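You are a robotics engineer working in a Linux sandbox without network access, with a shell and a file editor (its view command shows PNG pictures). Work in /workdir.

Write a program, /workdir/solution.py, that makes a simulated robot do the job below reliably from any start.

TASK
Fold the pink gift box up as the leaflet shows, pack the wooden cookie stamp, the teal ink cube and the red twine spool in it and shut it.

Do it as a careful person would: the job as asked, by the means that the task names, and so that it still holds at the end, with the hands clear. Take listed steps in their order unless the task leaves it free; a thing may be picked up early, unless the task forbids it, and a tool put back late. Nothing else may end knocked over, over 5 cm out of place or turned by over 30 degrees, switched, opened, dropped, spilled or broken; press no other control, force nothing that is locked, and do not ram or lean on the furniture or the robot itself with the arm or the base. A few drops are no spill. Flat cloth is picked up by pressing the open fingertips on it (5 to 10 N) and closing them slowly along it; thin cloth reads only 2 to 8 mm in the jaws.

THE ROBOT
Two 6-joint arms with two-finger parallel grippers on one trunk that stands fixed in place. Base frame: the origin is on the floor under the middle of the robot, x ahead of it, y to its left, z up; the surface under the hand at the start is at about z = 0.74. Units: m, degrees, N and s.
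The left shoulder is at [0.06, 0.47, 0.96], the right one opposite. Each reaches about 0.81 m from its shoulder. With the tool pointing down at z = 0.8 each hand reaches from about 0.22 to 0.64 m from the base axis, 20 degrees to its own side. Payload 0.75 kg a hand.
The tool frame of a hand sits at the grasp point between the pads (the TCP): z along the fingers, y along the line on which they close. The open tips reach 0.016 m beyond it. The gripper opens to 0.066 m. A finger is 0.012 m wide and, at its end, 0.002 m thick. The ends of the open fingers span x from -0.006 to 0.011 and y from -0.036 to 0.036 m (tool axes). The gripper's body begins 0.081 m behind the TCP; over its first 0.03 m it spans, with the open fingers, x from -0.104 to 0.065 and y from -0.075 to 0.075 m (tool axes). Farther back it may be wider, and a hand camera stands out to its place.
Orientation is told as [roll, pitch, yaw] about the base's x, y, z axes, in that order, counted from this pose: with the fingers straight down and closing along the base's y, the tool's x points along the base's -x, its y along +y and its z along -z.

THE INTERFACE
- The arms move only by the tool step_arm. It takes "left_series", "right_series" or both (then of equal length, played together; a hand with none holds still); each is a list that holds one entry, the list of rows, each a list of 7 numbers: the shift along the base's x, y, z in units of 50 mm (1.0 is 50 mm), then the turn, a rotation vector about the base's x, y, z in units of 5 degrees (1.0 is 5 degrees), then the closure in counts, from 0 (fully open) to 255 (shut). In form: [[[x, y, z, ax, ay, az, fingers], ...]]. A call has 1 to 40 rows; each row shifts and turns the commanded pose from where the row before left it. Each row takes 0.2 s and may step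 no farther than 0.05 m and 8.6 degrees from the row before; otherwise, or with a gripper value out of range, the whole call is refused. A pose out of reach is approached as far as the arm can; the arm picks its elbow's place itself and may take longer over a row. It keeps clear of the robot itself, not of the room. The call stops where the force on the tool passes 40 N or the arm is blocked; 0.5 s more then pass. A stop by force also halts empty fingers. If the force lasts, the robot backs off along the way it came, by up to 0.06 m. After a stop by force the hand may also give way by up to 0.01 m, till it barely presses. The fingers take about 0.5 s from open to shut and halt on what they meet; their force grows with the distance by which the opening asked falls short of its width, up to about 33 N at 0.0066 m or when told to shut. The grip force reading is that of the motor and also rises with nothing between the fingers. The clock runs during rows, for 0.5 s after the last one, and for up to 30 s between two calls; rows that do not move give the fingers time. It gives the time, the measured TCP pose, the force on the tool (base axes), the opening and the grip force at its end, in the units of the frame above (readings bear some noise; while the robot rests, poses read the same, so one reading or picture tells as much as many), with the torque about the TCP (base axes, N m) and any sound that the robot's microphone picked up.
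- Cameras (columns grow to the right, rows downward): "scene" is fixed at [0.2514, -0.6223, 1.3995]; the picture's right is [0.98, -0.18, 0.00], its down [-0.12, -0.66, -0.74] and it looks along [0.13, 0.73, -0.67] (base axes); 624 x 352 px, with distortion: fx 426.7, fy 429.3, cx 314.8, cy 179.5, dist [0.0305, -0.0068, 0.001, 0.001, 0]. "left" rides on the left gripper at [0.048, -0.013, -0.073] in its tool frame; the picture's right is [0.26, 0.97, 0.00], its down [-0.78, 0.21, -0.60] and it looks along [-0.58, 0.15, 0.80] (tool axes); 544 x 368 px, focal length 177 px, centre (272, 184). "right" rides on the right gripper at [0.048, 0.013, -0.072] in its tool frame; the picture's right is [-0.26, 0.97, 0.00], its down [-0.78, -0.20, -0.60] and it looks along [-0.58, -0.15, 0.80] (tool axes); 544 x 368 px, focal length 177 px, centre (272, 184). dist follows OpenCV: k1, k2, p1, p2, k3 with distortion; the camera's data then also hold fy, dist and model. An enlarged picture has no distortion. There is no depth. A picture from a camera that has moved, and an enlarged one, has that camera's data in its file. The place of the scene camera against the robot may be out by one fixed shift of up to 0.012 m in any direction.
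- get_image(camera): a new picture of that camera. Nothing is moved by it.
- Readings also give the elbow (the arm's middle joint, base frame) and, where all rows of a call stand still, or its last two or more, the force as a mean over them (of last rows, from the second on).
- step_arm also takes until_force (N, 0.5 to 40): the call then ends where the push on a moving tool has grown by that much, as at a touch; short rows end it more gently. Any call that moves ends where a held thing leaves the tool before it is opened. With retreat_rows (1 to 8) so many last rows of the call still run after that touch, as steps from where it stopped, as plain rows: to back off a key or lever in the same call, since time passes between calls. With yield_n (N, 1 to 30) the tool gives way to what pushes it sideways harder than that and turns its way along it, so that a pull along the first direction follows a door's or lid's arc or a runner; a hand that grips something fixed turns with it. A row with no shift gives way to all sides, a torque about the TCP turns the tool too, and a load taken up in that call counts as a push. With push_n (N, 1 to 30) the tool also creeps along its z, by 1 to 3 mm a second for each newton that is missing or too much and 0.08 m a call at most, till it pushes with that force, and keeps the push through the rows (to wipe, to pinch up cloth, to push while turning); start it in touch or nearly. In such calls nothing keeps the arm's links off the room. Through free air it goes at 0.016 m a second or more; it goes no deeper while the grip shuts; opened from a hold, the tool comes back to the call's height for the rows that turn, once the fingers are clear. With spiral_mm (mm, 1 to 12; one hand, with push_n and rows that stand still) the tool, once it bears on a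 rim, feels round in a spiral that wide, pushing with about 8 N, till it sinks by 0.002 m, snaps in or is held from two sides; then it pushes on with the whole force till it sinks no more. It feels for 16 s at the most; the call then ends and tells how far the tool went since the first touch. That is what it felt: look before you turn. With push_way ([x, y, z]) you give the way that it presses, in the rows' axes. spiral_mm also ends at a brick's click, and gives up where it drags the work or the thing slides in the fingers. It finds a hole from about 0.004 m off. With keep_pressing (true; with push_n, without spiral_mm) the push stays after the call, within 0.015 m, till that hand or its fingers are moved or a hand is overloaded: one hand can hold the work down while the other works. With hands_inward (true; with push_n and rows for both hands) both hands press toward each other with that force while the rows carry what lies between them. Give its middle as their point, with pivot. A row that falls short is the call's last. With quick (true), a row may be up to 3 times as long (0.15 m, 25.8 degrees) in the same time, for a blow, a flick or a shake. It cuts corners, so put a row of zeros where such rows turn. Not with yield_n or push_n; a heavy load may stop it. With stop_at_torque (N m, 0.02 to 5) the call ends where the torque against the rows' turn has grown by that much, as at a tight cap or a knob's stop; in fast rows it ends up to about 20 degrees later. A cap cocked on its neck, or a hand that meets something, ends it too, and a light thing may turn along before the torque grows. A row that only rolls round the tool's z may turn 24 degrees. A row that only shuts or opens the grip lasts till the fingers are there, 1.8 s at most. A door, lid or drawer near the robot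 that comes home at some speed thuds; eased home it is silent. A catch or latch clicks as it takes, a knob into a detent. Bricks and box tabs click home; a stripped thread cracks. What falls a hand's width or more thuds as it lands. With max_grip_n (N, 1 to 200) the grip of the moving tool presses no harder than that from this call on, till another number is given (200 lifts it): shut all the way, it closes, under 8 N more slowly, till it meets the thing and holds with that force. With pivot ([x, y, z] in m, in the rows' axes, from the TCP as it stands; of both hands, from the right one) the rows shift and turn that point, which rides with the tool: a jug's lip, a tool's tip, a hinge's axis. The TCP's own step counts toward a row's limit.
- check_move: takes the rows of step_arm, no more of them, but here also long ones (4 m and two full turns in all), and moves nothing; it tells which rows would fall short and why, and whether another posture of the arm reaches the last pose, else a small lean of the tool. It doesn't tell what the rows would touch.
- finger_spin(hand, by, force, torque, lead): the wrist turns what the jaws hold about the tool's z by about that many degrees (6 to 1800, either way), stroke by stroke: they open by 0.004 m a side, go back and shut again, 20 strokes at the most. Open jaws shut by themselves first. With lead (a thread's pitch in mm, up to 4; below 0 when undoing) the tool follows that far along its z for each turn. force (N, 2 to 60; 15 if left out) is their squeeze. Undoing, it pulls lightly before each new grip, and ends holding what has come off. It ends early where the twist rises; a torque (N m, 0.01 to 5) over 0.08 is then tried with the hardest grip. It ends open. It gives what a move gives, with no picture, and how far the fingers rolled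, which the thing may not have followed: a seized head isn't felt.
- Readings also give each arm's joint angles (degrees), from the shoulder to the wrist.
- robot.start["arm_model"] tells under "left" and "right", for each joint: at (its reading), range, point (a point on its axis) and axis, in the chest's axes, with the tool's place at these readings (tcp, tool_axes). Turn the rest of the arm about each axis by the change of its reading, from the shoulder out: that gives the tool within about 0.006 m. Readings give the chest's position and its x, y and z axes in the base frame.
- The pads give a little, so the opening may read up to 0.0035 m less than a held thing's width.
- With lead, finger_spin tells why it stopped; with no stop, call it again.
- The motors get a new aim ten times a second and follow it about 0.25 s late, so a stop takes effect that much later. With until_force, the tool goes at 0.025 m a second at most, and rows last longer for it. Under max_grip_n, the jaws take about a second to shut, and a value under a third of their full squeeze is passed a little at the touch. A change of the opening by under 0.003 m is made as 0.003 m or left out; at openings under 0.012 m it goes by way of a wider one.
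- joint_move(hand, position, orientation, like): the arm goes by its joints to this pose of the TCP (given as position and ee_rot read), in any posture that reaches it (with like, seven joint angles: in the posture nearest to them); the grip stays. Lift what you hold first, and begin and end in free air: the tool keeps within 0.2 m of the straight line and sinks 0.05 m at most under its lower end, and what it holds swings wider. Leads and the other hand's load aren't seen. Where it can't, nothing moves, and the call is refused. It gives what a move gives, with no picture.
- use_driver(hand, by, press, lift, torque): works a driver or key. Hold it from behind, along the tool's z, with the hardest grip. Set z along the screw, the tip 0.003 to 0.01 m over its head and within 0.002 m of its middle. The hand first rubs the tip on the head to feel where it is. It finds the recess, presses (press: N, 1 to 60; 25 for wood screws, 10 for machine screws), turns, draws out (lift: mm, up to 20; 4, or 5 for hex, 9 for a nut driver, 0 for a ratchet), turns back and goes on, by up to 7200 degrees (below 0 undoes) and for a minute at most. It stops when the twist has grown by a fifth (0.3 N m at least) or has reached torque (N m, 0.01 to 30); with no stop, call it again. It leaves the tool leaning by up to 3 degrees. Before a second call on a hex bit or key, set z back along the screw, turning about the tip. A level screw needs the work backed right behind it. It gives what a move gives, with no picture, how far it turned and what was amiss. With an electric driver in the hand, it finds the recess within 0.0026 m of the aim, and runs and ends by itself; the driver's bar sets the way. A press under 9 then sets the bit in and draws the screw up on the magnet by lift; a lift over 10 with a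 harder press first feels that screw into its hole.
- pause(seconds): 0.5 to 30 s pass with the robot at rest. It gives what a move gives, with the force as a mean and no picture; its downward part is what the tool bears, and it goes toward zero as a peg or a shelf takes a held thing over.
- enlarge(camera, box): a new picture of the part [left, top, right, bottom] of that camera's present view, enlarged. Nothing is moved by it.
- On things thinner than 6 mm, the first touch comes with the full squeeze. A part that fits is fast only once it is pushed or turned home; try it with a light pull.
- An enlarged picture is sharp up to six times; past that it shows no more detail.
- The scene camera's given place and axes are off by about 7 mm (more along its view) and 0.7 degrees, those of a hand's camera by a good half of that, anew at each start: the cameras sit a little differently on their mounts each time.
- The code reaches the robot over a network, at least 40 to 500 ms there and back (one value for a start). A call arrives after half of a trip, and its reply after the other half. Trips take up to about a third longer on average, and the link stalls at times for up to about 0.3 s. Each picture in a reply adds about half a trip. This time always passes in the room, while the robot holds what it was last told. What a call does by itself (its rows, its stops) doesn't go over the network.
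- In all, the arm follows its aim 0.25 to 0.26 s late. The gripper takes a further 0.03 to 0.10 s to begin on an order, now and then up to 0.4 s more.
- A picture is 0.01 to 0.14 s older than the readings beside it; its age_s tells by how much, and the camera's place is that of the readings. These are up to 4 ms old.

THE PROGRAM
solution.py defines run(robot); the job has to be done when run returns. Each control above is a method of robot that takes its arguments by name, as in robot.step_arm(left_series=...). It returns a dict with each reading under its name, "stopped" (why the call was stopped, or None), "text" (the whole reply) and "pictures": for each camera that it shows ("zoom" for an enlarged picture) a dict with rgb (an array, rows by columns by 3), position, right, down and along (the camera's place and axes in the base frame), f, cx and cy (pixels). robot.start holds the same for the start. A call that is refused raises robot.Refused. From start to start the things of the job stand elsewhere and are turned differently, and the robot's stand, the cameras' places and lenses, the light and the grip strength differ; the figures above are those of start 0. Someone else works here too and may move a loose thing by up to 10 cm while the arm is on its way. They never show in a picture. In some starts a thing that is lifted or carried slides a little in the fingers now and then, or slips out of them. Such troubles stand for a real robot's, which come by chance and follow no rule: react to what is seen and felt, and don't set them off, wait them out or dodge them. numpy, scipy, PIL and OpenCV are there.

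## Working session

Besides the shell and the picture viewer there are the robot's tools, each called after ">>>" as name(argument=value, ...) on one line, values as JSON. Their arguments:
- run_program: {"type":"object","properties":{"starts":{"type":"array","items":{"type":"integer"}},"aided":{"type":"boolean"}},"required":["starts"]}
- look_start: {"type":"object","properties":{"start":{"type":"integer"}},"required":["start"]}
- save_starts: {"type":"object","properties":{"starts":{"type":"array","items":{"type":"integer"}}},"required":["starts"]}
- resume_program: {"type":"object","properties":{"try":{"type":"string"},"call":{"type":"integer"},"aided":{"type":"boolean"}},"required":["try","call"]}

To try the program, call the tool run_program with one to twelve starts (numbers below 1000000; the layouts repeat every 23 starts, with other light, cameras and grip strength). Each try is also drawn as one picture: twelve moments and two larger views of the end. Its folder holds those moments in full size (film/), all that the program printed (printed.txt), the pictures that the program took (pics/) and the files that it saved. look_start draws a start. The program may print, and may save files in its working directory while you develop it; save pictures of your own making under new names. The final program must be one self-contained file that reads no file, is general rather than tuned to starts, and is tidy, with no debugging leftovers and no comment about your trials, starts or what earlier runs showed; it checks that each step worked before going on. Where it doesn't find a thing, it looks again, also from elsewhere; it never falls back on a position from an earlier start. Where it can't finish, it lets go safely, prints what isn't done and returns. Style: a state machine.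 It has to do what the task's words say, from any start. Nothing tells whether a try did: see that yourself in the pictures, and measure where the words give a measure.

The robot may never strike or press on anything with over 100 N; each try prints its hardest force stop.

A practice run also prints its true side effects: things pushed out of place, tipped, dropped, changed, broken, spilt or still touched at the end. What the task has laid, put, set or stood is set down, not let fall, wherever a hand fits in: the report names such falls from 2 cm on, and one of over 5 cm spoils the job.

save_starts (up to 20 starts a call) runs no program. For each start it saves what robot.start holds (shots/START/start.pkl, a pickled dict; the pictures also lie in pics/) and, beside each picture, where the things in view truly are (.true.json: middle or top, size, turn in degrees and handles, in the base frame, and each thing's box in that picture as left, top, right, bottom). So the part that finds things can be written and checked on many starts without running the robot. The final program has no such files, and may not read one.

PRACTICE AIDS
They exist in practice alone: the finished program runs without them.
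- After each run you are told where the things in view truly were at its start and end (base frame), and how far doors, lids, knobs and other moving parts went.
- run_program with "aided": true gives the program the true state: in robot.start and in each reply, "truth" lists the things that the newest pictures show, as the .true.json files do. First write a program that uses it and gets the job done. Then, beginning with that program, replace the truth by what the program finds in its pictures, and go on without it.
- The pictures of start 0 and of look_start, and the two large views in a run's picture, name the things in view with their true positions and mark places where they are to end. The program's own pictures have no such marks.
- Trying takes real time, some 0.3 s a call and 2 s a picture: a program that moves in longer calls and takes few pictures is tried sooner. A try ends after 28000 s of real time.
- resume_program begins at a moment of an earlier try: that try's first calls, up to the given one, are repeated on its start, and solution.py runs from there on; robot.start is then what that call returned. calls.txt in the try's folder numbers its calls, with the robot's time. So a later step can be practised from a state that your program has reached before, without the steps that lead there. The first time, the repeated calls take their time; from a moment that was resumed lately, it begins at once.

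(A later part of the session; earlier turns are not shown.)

View /workdir/runs/067_start12/film.png

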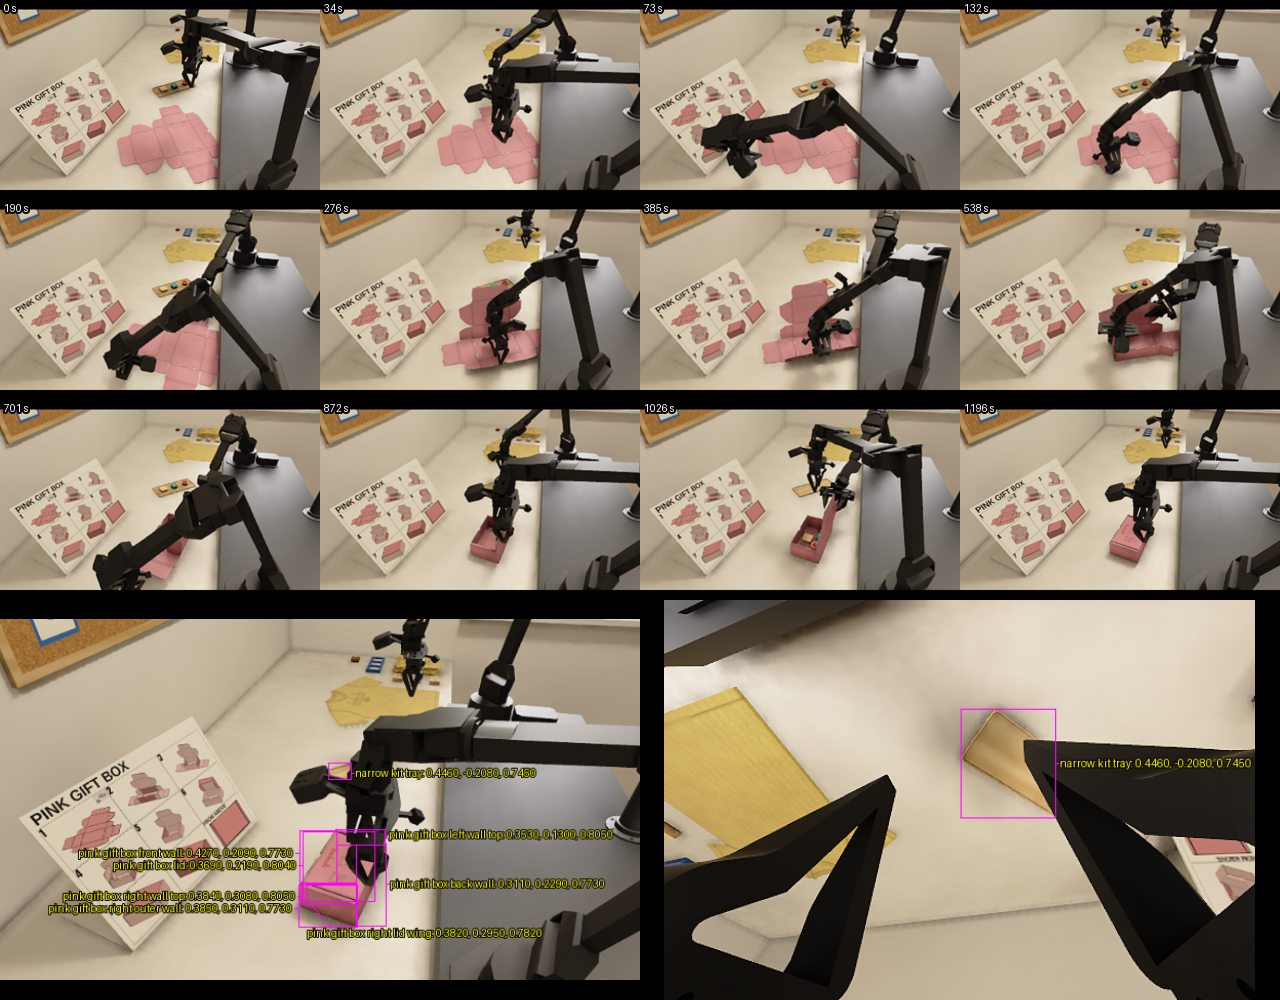

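```bash
cd /workdir && wc src/*.py && ls runs | tail -8
```

```text
   85   357  2370 src/a_geometry.py
  160  1003  8112 src/b_arm.py
  137   866  6418 src/c_blank.py
  295  1878 15174 src/d_vision.py
   75   550  3942 src/d_witems.py
  282  1696 14101 src/e_motion.py
  601  3511 28565 src/f_moves.py
  431  1988 19650 src/g_job.py
 2066 11849 98332 total
061_start16
062_start16
063_start16
064_start16
065_start16
066_start1
067_start12
067_start3
```

```bash
cd /workdir && cat src/g_job.py
```

```text
def station(x, y, yaw):
    return np.array([x, y, np.radians(yaw)])


BACK_STATION = station(0.295, 0.24, -3)
FRONT_STATION = station(0.352, 0.245, -62)
EAR_STATIONS = {"left": station(0.368, 0.245, -32), "right": station(0.375, 0.22, -188)}
ROLL_STATIONS = {"left": FRONT_STATION, "right": EAR_STATIONS["right"]}
WING_SPOT = np.array([0.465, 0.35])        # where the left hand can work on the wing at any turn of the blank
RELAYS = list(product((0.26, 0.3, 0.35, 0.4), (-0.05, -0.01, 0.03)))
SEARCH_FOCI = [("right", 0.4, -0.2), ("right", 0.52, -0.14), ("left", 0.36, 0.03), ("left", 0.42, 0.2),
               ("right", 0.35, -0.36), ("left", 0.4, 0.38), ("right", 0.55, -0.3), ("left", 0.24, 0.2)]


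class Job:
    """The state machine: each state does one step, checks it and names the state to follow."""

    TRIES = 5

    def __init__(self, robot):
        self.body = Body(robot)
        self.carton = None
        self.lenses = {}                       # for each hand a view that is blind only where its fingers are
        self.hold = None                       # the right hand's grip on the lid
        self.wing_holds = {}                   # for each hand that pinches a wing, its course
        self.side = "left"                     # the side that is being folded
        self.places = {}                       # frames of the tops of the items outside the box
        self.unpacked = list(ITEMS)
        self.visits = Counter()
        self.pending = "finding the box"

    def run(self, state=None):
        state = state or self.find_box
        while state:
            state = self.step(state)

    def step(self, state):
        self.stage = (state.__name__, self.side, len(self.unpacked))
        self.visits[self.stage] += 1
        if self.visits[self.stage] > self.TRIES:
            return self.give_up(state)
        try:
            return state()
        except (Trouble, self.body.robot.Refused) as trouble:
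            print(f"{state.__name__}: {trouble}")
            self.recover(trouble)
            return state

    @property
    def attempt(self):
        """How often the present state has been tried before."""
        return self.visits[self.stage] - 1

    # Seeing

    def observe(self, changes=None, place=None, arm=None):
        """Measure the box. Changes give, for each crease that was worked on, its likely, least and greatest angle."""
        arm, changes = arm or self.body.left, changes or {}
        expected = self.carton.bent({name: angles[0] for name, angles in changes.items()})
        self.carton = expected = expected if place is None else expected.moved(place)
        doubts, views = {name: angles[1:] for name, angles in changes.items() if angles[1:]}, []
        for pose in self.vantages(arm, expected, list(doubts)):
            views.append(self.body.look_from(arm, pose, self.carton))
            share, self.carton = track(views, expected, doubts)
            if share > 0.7:
                break
        if share < 0.35:
            self.carton = expected
            raise Trouble("the box is not to be seen")
        return self.carton.angles

    def vantages(self, arm, carton, names):
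        """Three poses, well apart, from which a hand sees the box and the named creases best."""
        middles = [apply(carton.flap(name), [0.03, 0, 0]) for name in names]
        focus = np.mean([apply(carton.base, [0, 0, 0.03])] * max(len(names), 1) + middles, 0)
        lens = self.lenses[arm]
        options = list(self.body.lookouts(arm, carton, [focus], (14, 36), [0.215]))
        if len(options) < 6:
            options += self.body.lookouts(arm, carton, [focus], (25, 48, 60), [0.26])
        rated = sorted(options, key=lambda option: np.log(vagueness(lens, lens.riding(option[0]), carton, names))
                       + 0.4 * np.abs(option[1] - arm.aim).max())
        chosen = []
        for pose, _ in rated:
            if all(apart(pose, other)[0] > 0.08 for other in chosen):
                chosen.append(pose)
        return chosen[:3]

    def overview(self, side, x, y, span=0.15):
        """A hand's view that shows as much as may be of the table around a point."""
        def shortfall(option):
            pose, q = option
            hidden = 1 - lens.shows(lens.project(area, lens.riding(pose))).mean()
            return 4 * hidden + pose[2, 2] + 2 * pose[2, 3] + 0.1 * np.abs(q - arm.aim).max()

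        arm = self.body.arms[side]
        lens, steps = self.lenses[arm], np.linspace(-span, span, 7)
        area = np.array(list(product(x + steps, y + steps, [TABLE])))
        options = self.body.lookouts(arm, self.carton, [[x, y, TABLE]], (8, 24, 40), (0.2, 0.29))
        return self.body.look_from(arm, min(options, key=shortfall)[0], self.carton)

    def spot(self, view, item, centre, span):
        """Note where a view shows an item, if it does."""
        score, place = spot_item(view, item, np.array([*centre[:2], TABLE + ITEM_HEIGHT + 0.002]), span)
        if score > 0.55:
            self.places[item] = place
        return score > 0.55

    def seek(self, items):
        """Look over the table till some items are found; gives the last view."""
        for side, x, y in SEARCH_FOCI:
            view = self.overview(side, x, y)
            items = [item for item in items if not self.spot(view, item, (x, y), 240)]
            self.fence()
            if not items:
                return view
            self.body.park(self.body.arms[side], self.carton)
        raise Trouble(f"the {items[0].name} is not to be seen")

    def fence(self, but=None):
        """Keep the arms clear of the items on the table, and of the leaflet."""
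        self.body.blocks = [(place, np.array([0.022, 0.022, 0.003])) for item, place in self.places.items() if item != but]

    # Holding and moving the box

    def bring(self, place):
        """See that the box, with its lid up, stands at a station."""
        off = np.abs(self.carton.place - place)
        if off[:2].max() < 0.022 and off[2] < np.radians(7):
            return
        if self.hold and off[2] < np.radians(45):
            self.hold.shift(self.carton.place, place, 12)
        else:
            self.let_go()
            carry(self.body, self.carton, [place])
        self.observe({"back": (self.carton.angles["back"], 50, 100)} if not self.hold else {}, place)

    def take_lid(self, force, height=48):
        """The right hand grips the lid over the wing that faces it."""
        if not self.hold:
            side = "left" if self.side == "right" else "right"
            self.hold = grip_lid(self.body, self.carton, side, force, height)
            self.body.wary = False
            if not 0.001 < self.body.right.gap < 0.006:
                self.let_go()
                raise Trouble("the right hand has missed the lid")
            return True

    def let_go(self, park=True):
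        if self.hold:
            hold, self.hold = self.hold, None
            hold.let_go(0.1)
            self.body.wary = not self.wing_holds
            if park:
                self.body.park(self.body.right, self.carton)

    def clear_hand(self, arm):
        """Open a hand and draw it back."""
        self.body.press(arm, 0 * Z)
        self.body.squeeze(arm, min(arm.gap + 0.025, OPEN_GAP), 3)
        self.body.move(arm, [raised(backed(arm.target, 0.04), 0.02)], 0.06)

    def recover(self, trouble):
        """Free the working hands and measure the box anew."""
        try:
            if not isinstance(trouble, Moved):
                for arm in self.body.arms.values():
                    if arm not in self.wing_holds and not (self.hold and arm is self.hold.arm):
                        self.clear_hand(arm)
            if len(self.lenses) == 2:
                arm = self.body.right if self.body.left in self.wing_holds else self.body.left
                self.observe(arm=arm)
        except (Trouble, self.body.robot.Refused) as further:
            print(f"recovering: {further}")

    def give_up(self, state):
        for arm in self.body.arms.values():
            try:
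                self.clear_hand(arm)
                self.body.park(arm, self.carton)
            except (Trouble, self.body.robot.Refused) as trouble:
                print(f"letting go: {trouble}")
        print(f"Not done: the step {state.__name__} and those after it.")

    # States

    def find_box(self):
        views = [self.body.look(camera) for camera in ("scene", *SIDES)]
        carton = sweep(views, Carton((0.38, 0.12, 0)), PANELS, 0.3, 180, 0.03)
        self.carton = sweep(views, carton, PANELS, 0.05, 12, 0.01)
        return self.calibrate

    def calibrate(self):
        """Both hands look at the flat blank from many sides, which tells where hands and cameras truly are."""
        body, found = self.body, []
        for arm in (body.right, body.left):
            body.park(body.other(arm), self.carton)
            foci = apply(self.carton.base, np.array([(0, 130, 0), (-30, 60, 0), (130, 70, 0)]) * [MM, sign_of(arm.side) * MM, 0])
            options = list(body.lookouts(arm, self.carton, foci, (8, 28, 45), (0.1, 0.17)))
            views = [body.look_from(arm, pose, self.carton) for pose in spread_out(options, arm.aim, 7)]
            found += [rims for view in views if (rims := lock_on(view, self.carton))]
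            self.lenses[arm] = views[0]
            views[0].blind = np.minimum.reduce([view.blind for view in views])
        place, misfit = calibrate([body.left, body.right], found, self.carton.place)
        if misfit > 0.45 or min(sum(rims.view.arm is arm for rims in found) for arm in self.lenses) < 5:
            self.lenses.clear()
            return self.find_box
        for arm, lens in self.lenses.items():
            lens.pose = lens.corrected(arm.offset, arm.mount)
        self.carton = Carton(place)
        return self.find_items

    def find_items(self):
        self.seek(ITEMS)
        self.body.park(self.body.right, self.carton)
        return self.lay_out

    def lay_out(self):
        """Drag the blank till its left wing is in easy reach."""
        body, carton = self.body, self.carton
        way = WING_SPOT - apply(carton.base, [0.18, 0.106, 0])[:2]
        costs = []
        for courses in (pinch_courses(carton, "left wing", 54.5, -11, 40), wing_courses(carton, BACK_STATION)):
            body.choose(body.left, courses, carton, PANELS, 4)
            costs.append(body.cost)
        if max(costs) < 0.25 or np.linalg.norm(way) < 0.02:
            return self.crease_wing
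        place = carton.place + [*way, 0]
        drag(body, carton, [place])
        self.observe(place=place)
        return self.lay_out

    def crease_wing(self):
        pinch_up(self.body, self.carton, "left wing", 54.5, -11, 40)
        angles = self.observe({"left wing": (20, 0, 40)})
        return self.raise_back if angles["left wing"] > 9 else self.lay_out

    def raise_back(self):
        if not raise_back_wall(self.body, self.carton, BACK_STATION):
            self.observe({"left wing": (self.carton.angles["left wing"], 0, 40)})
            return self.crease_wing
        self.carton = Carton(BACK_STATION, {"back": 76})
        self.body.park(self.body.right, self.carton)
        angles = self.observe({"back": (76, 0, 100), "left wing": (0, -10, 40)})
        return self.crease_front if angles["back"] > 50 else self.lay_out

    def crease_front(self):
        self.let_go()
        self.bring(FRONT_STATION)
        rest = self.carton.angles["front"]
        pinch_up(self.body, self.carton, "front", 62.7, -15, 24 if rest < 5 else 34)
        angles = self.observe({"front": (rest + 10, 0, 45), "back": (self.carton.angles["back"], 50, 90)})
        return self.erect_front if angles["front"] > 15 else self.crease_front

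    def erect_front(self):
        if self.take_lid(16):
            self.observe({"back": (self.carton.angles["back"], 50, 90)})
        erect_front_wall(self.body, self.carton)
        front = self.observe({"front": (63, 0, 90)})["front"]
        return self.set_front if front > 45 else self.erect_front if front > 12 else self.crease_front

    def set_front(self):
        overbend_front_wall(self.body, self.carton, 155 + 3 * self.attempt)
        ears = {side + " front ear": (-30, -60, 0) for side in SIDES}
        if self.observe({"front": (90, 50, 110)} | ears)["front"] < 86:
            return self.set_front
        pull_upright(self.hold, self.carton)
        self.carton = self.carton.bent({"back": 89, "lid": 0})
        return self.fold_back_ear

    def fold_ear(self, end):
        """Tells whether the ear stays in."""
        self.bring(EAR_STATIONS[self.side])
        if self.take_lid(12):
            pull_upright(self.hold, self.carton)
            self.observe()
        name = f"{self.side} {end} ear"
        push_ear(self.body, self.body.left, self.carton, self.side, end, 156 + 4 * min(self.attempt, 2))
        return self.observe({name: (85, -45, 105)})[name] > 72

    def fold_back_ear(self):
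        return self.fold_front_ear if self.fold_ear("back") else self.fold_back_ear

    def fold_front_ear(self):
        return self.curl_side if self.fold_ear("front") else self.fold_front_ear

    def curl_side(self):
        curl_side(self.body, self.hold, self.carton, self.side)
        outer, top, inner = side_panels_of(self.side)[:3]
        angles = self.observe({outer: (50, 0, 80), top: (22, 0, 50), inner: (0, -15, 30)})
        return self.roll_side if angles[outer] > 35 and angles[top] + angles[inner] > 8 else self.curl_side

    def roll_side(self):
        self.bring(ROLL_STATIONS[self.side])
        outer, top, inner, *ears = side_panels_of(self.side)
        if not roll_side(self.body, self.carton, self.side):
            self.observe({outer: (60, 20, 95), top: (50, 0, 100), inner: (45, -10, 110)})
            return self.roll_side
        rolled = {outer: (90,), top: (85,), inner: (95,), "front": (90,), "back": (90,)} | {ear: (90,) for ear in ears}
        self.observe(rolled)
        self.let_go()
        if self.side == "right":
            return self.next_item
        self.side = "right"
        self.observe()
        return self.fold_back_ear

    def next_item(self):
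        """Decide what the first unpacked item needs."""
        if not self.unpacked:
            return self.crease_tuck
        item = self.unpacked[0]
        if item not in self.places:
            self.seek([item])
        if self.inside(self.places[item]):
            self.places.pop(self.unpacked.pop(0))
            return self.next_item
        self.fence(item)
        self.body.choose(self.body.left, stow_courses(item, self.places[item], self.carton), self.carton, PANELS)
        return self.stow_item if self.body.cost < 1.5 else self.fetch_item

    def inside(self, place):
        return (np.abs(apply(inverse(self.carton.base), place[:3, 3])[:2]) < [0.045, 0.07]).all()

    def reach_item(self, arm, item, courses):
        """Hover over an item till a look bears out its place; gives the course, or None if it is gone."""
        for _ in range(3):
            before = self.places.pop(item)
            course = self.body.travel(arm, courses(before), self.carton)
            view = self.body.look(arm.side)
            if not self.spot(view, item, before[:3, 3], 130):
                return None
            if apart(before, self.places[item])[0] < 0.012:
                return self.body.travel(arm, courses(self.places[item]), self.carton)

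    def fetch_item(self):
        body, item = self.body, self.unpacked[0]
        body.park(body.left, self.carton)
        view = self.overview("right", 0.33, -0.02, 0.1)
        spots = [spot for spot in RELAYS if bare_table(view, spot)]
        spots = sorted(spots, key=lambda spot: np.hypot(spot[0] - 0.29, spot[1]))[:2]
        course = self.reach_item(body.right, item, lambda place: fetch_courses(item, place, spots))
        if course:
            grasp = inverse(self.places.pop(item)) @ course.grip[0].pose
            if transfer(body, body.right, item, course):
                self.places[item] = course.leave[0].pose @ inverse(grasp)
        body.park(body.right, self.carton)
        return self.next_item

    def stow_item(self):
        body, item = self.body, self.unpacked[0]
        self.observe()
        course = self.reach_item(body.left, item, lambda place: stow_courses(item, place, self.carton))
        if course:
            del self.places[item]
            transfer(body, body.left, item, course)
            self.spot(self.overview("left", *apply(self.carton.base, [-0.02, 0, 0])[:2], 0.06), item, self.carton.place, 130)
        return self.next_item

    def crease_tuck(self):
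        self.observe()
        self.bring(ROLL_STATIONS["right"])
        if self.take_lid(10, 92):
            self.observe()
        bend_tuck(self.body, self.carton)
        return self.fold_right_wing if self.observe({"tuck": (60, 0, 100)})["tuck"] > 40 else self.crease_tuck

    def fold_wing(self, arm, side, force):
        """Pinch a wing flat and hold the box by it; tells whether that worked."""
        name, course = side + " wing", flatten_wing(self.body, arm, self.carton, side)
        if not 0.0045 < arm.gap < 0.011:
            self.body.go({arm: course.release + course.leave}, 0.06)
            self.observe({name: (60, -10, 110)}, arm=arm)
            return False
        self.body.press(self.body.other(arm), 0 * Z)
        self.body.press(arm, -force * Z)
        self.wing_holds[arm], self.carton = course, self.carton.bent({name: 172})
        return True

    def release_wing(self, arm, side):
        course = self.wing_holds.pop(arm)
        self.body.press(arm, 0 * Z)
        self.body.go({arm: course.release + course.leave}, 0.06)
        self.carton = self.carton.bent({side + " wing": 104})

    def fold_right_wing(self):
        if not self.fold_wing(self.body.left, "right", 16):
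            return self.fold_right_wing
        self.let_go(park=False)
        self.observe({"left wing": (10, -10, 35)}, arm=self.body.right)
        return self.fold_left_wing

    def fold_left_wing(self):
        if not self.fold_wing(self.body.right, "left", 8):
            return self.fold_left_wing
        self.release_wing(self.body.left, "right")
        self.observe({"right wing": (104, 60, 120), "tuck": (self.carton.angles["tuck"], 30, 100)})
        return self.shut_lid

    def shut_lid(self):
        body = self.body
        course = grip_corner(body, self.carton)
        if body.left.gap < 0.025:
            raise Trouble("the left hand has missed the tuck")
        self.release_wing(body.right, "left")
        swing_lid_shut(body, course)
        body.park(body.right, self.carton)
        return self.check_lid

    def check_lid(self):
        lid = self.observe({"tuck": (90,), "lid": (90, 0, 95)})["lid"]
        self.body.park(self.body.left, self.carton)
        print("The box is packed and shut." if lid > 85 else "Not done: the lid is not shut.")


def spread_out(options, start, count):
    """Of some poses with their joint angles, so many that differ most, in an order that keeps the way short."""
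    angles = np.array([q for _, q in options])
    weighted = angles * [2, 2, 2, 1, 1.3, 0.6]
    picks = [cdist([start], angles).argmin()]
    while len(picks) < count:
        picks.append(cdist(weighted[picks], weighted).min(0).argmax())
    order = picks[:1]
    while len(order) < len(set(picks)):
        order.append(min(set(picks) - set(order), key=lambda k: np.abs(angles[k] - angles[order[-1]]).max()))
    return [options[k][0] for k in order]


def run(robot):
    Job(robot).run()
```

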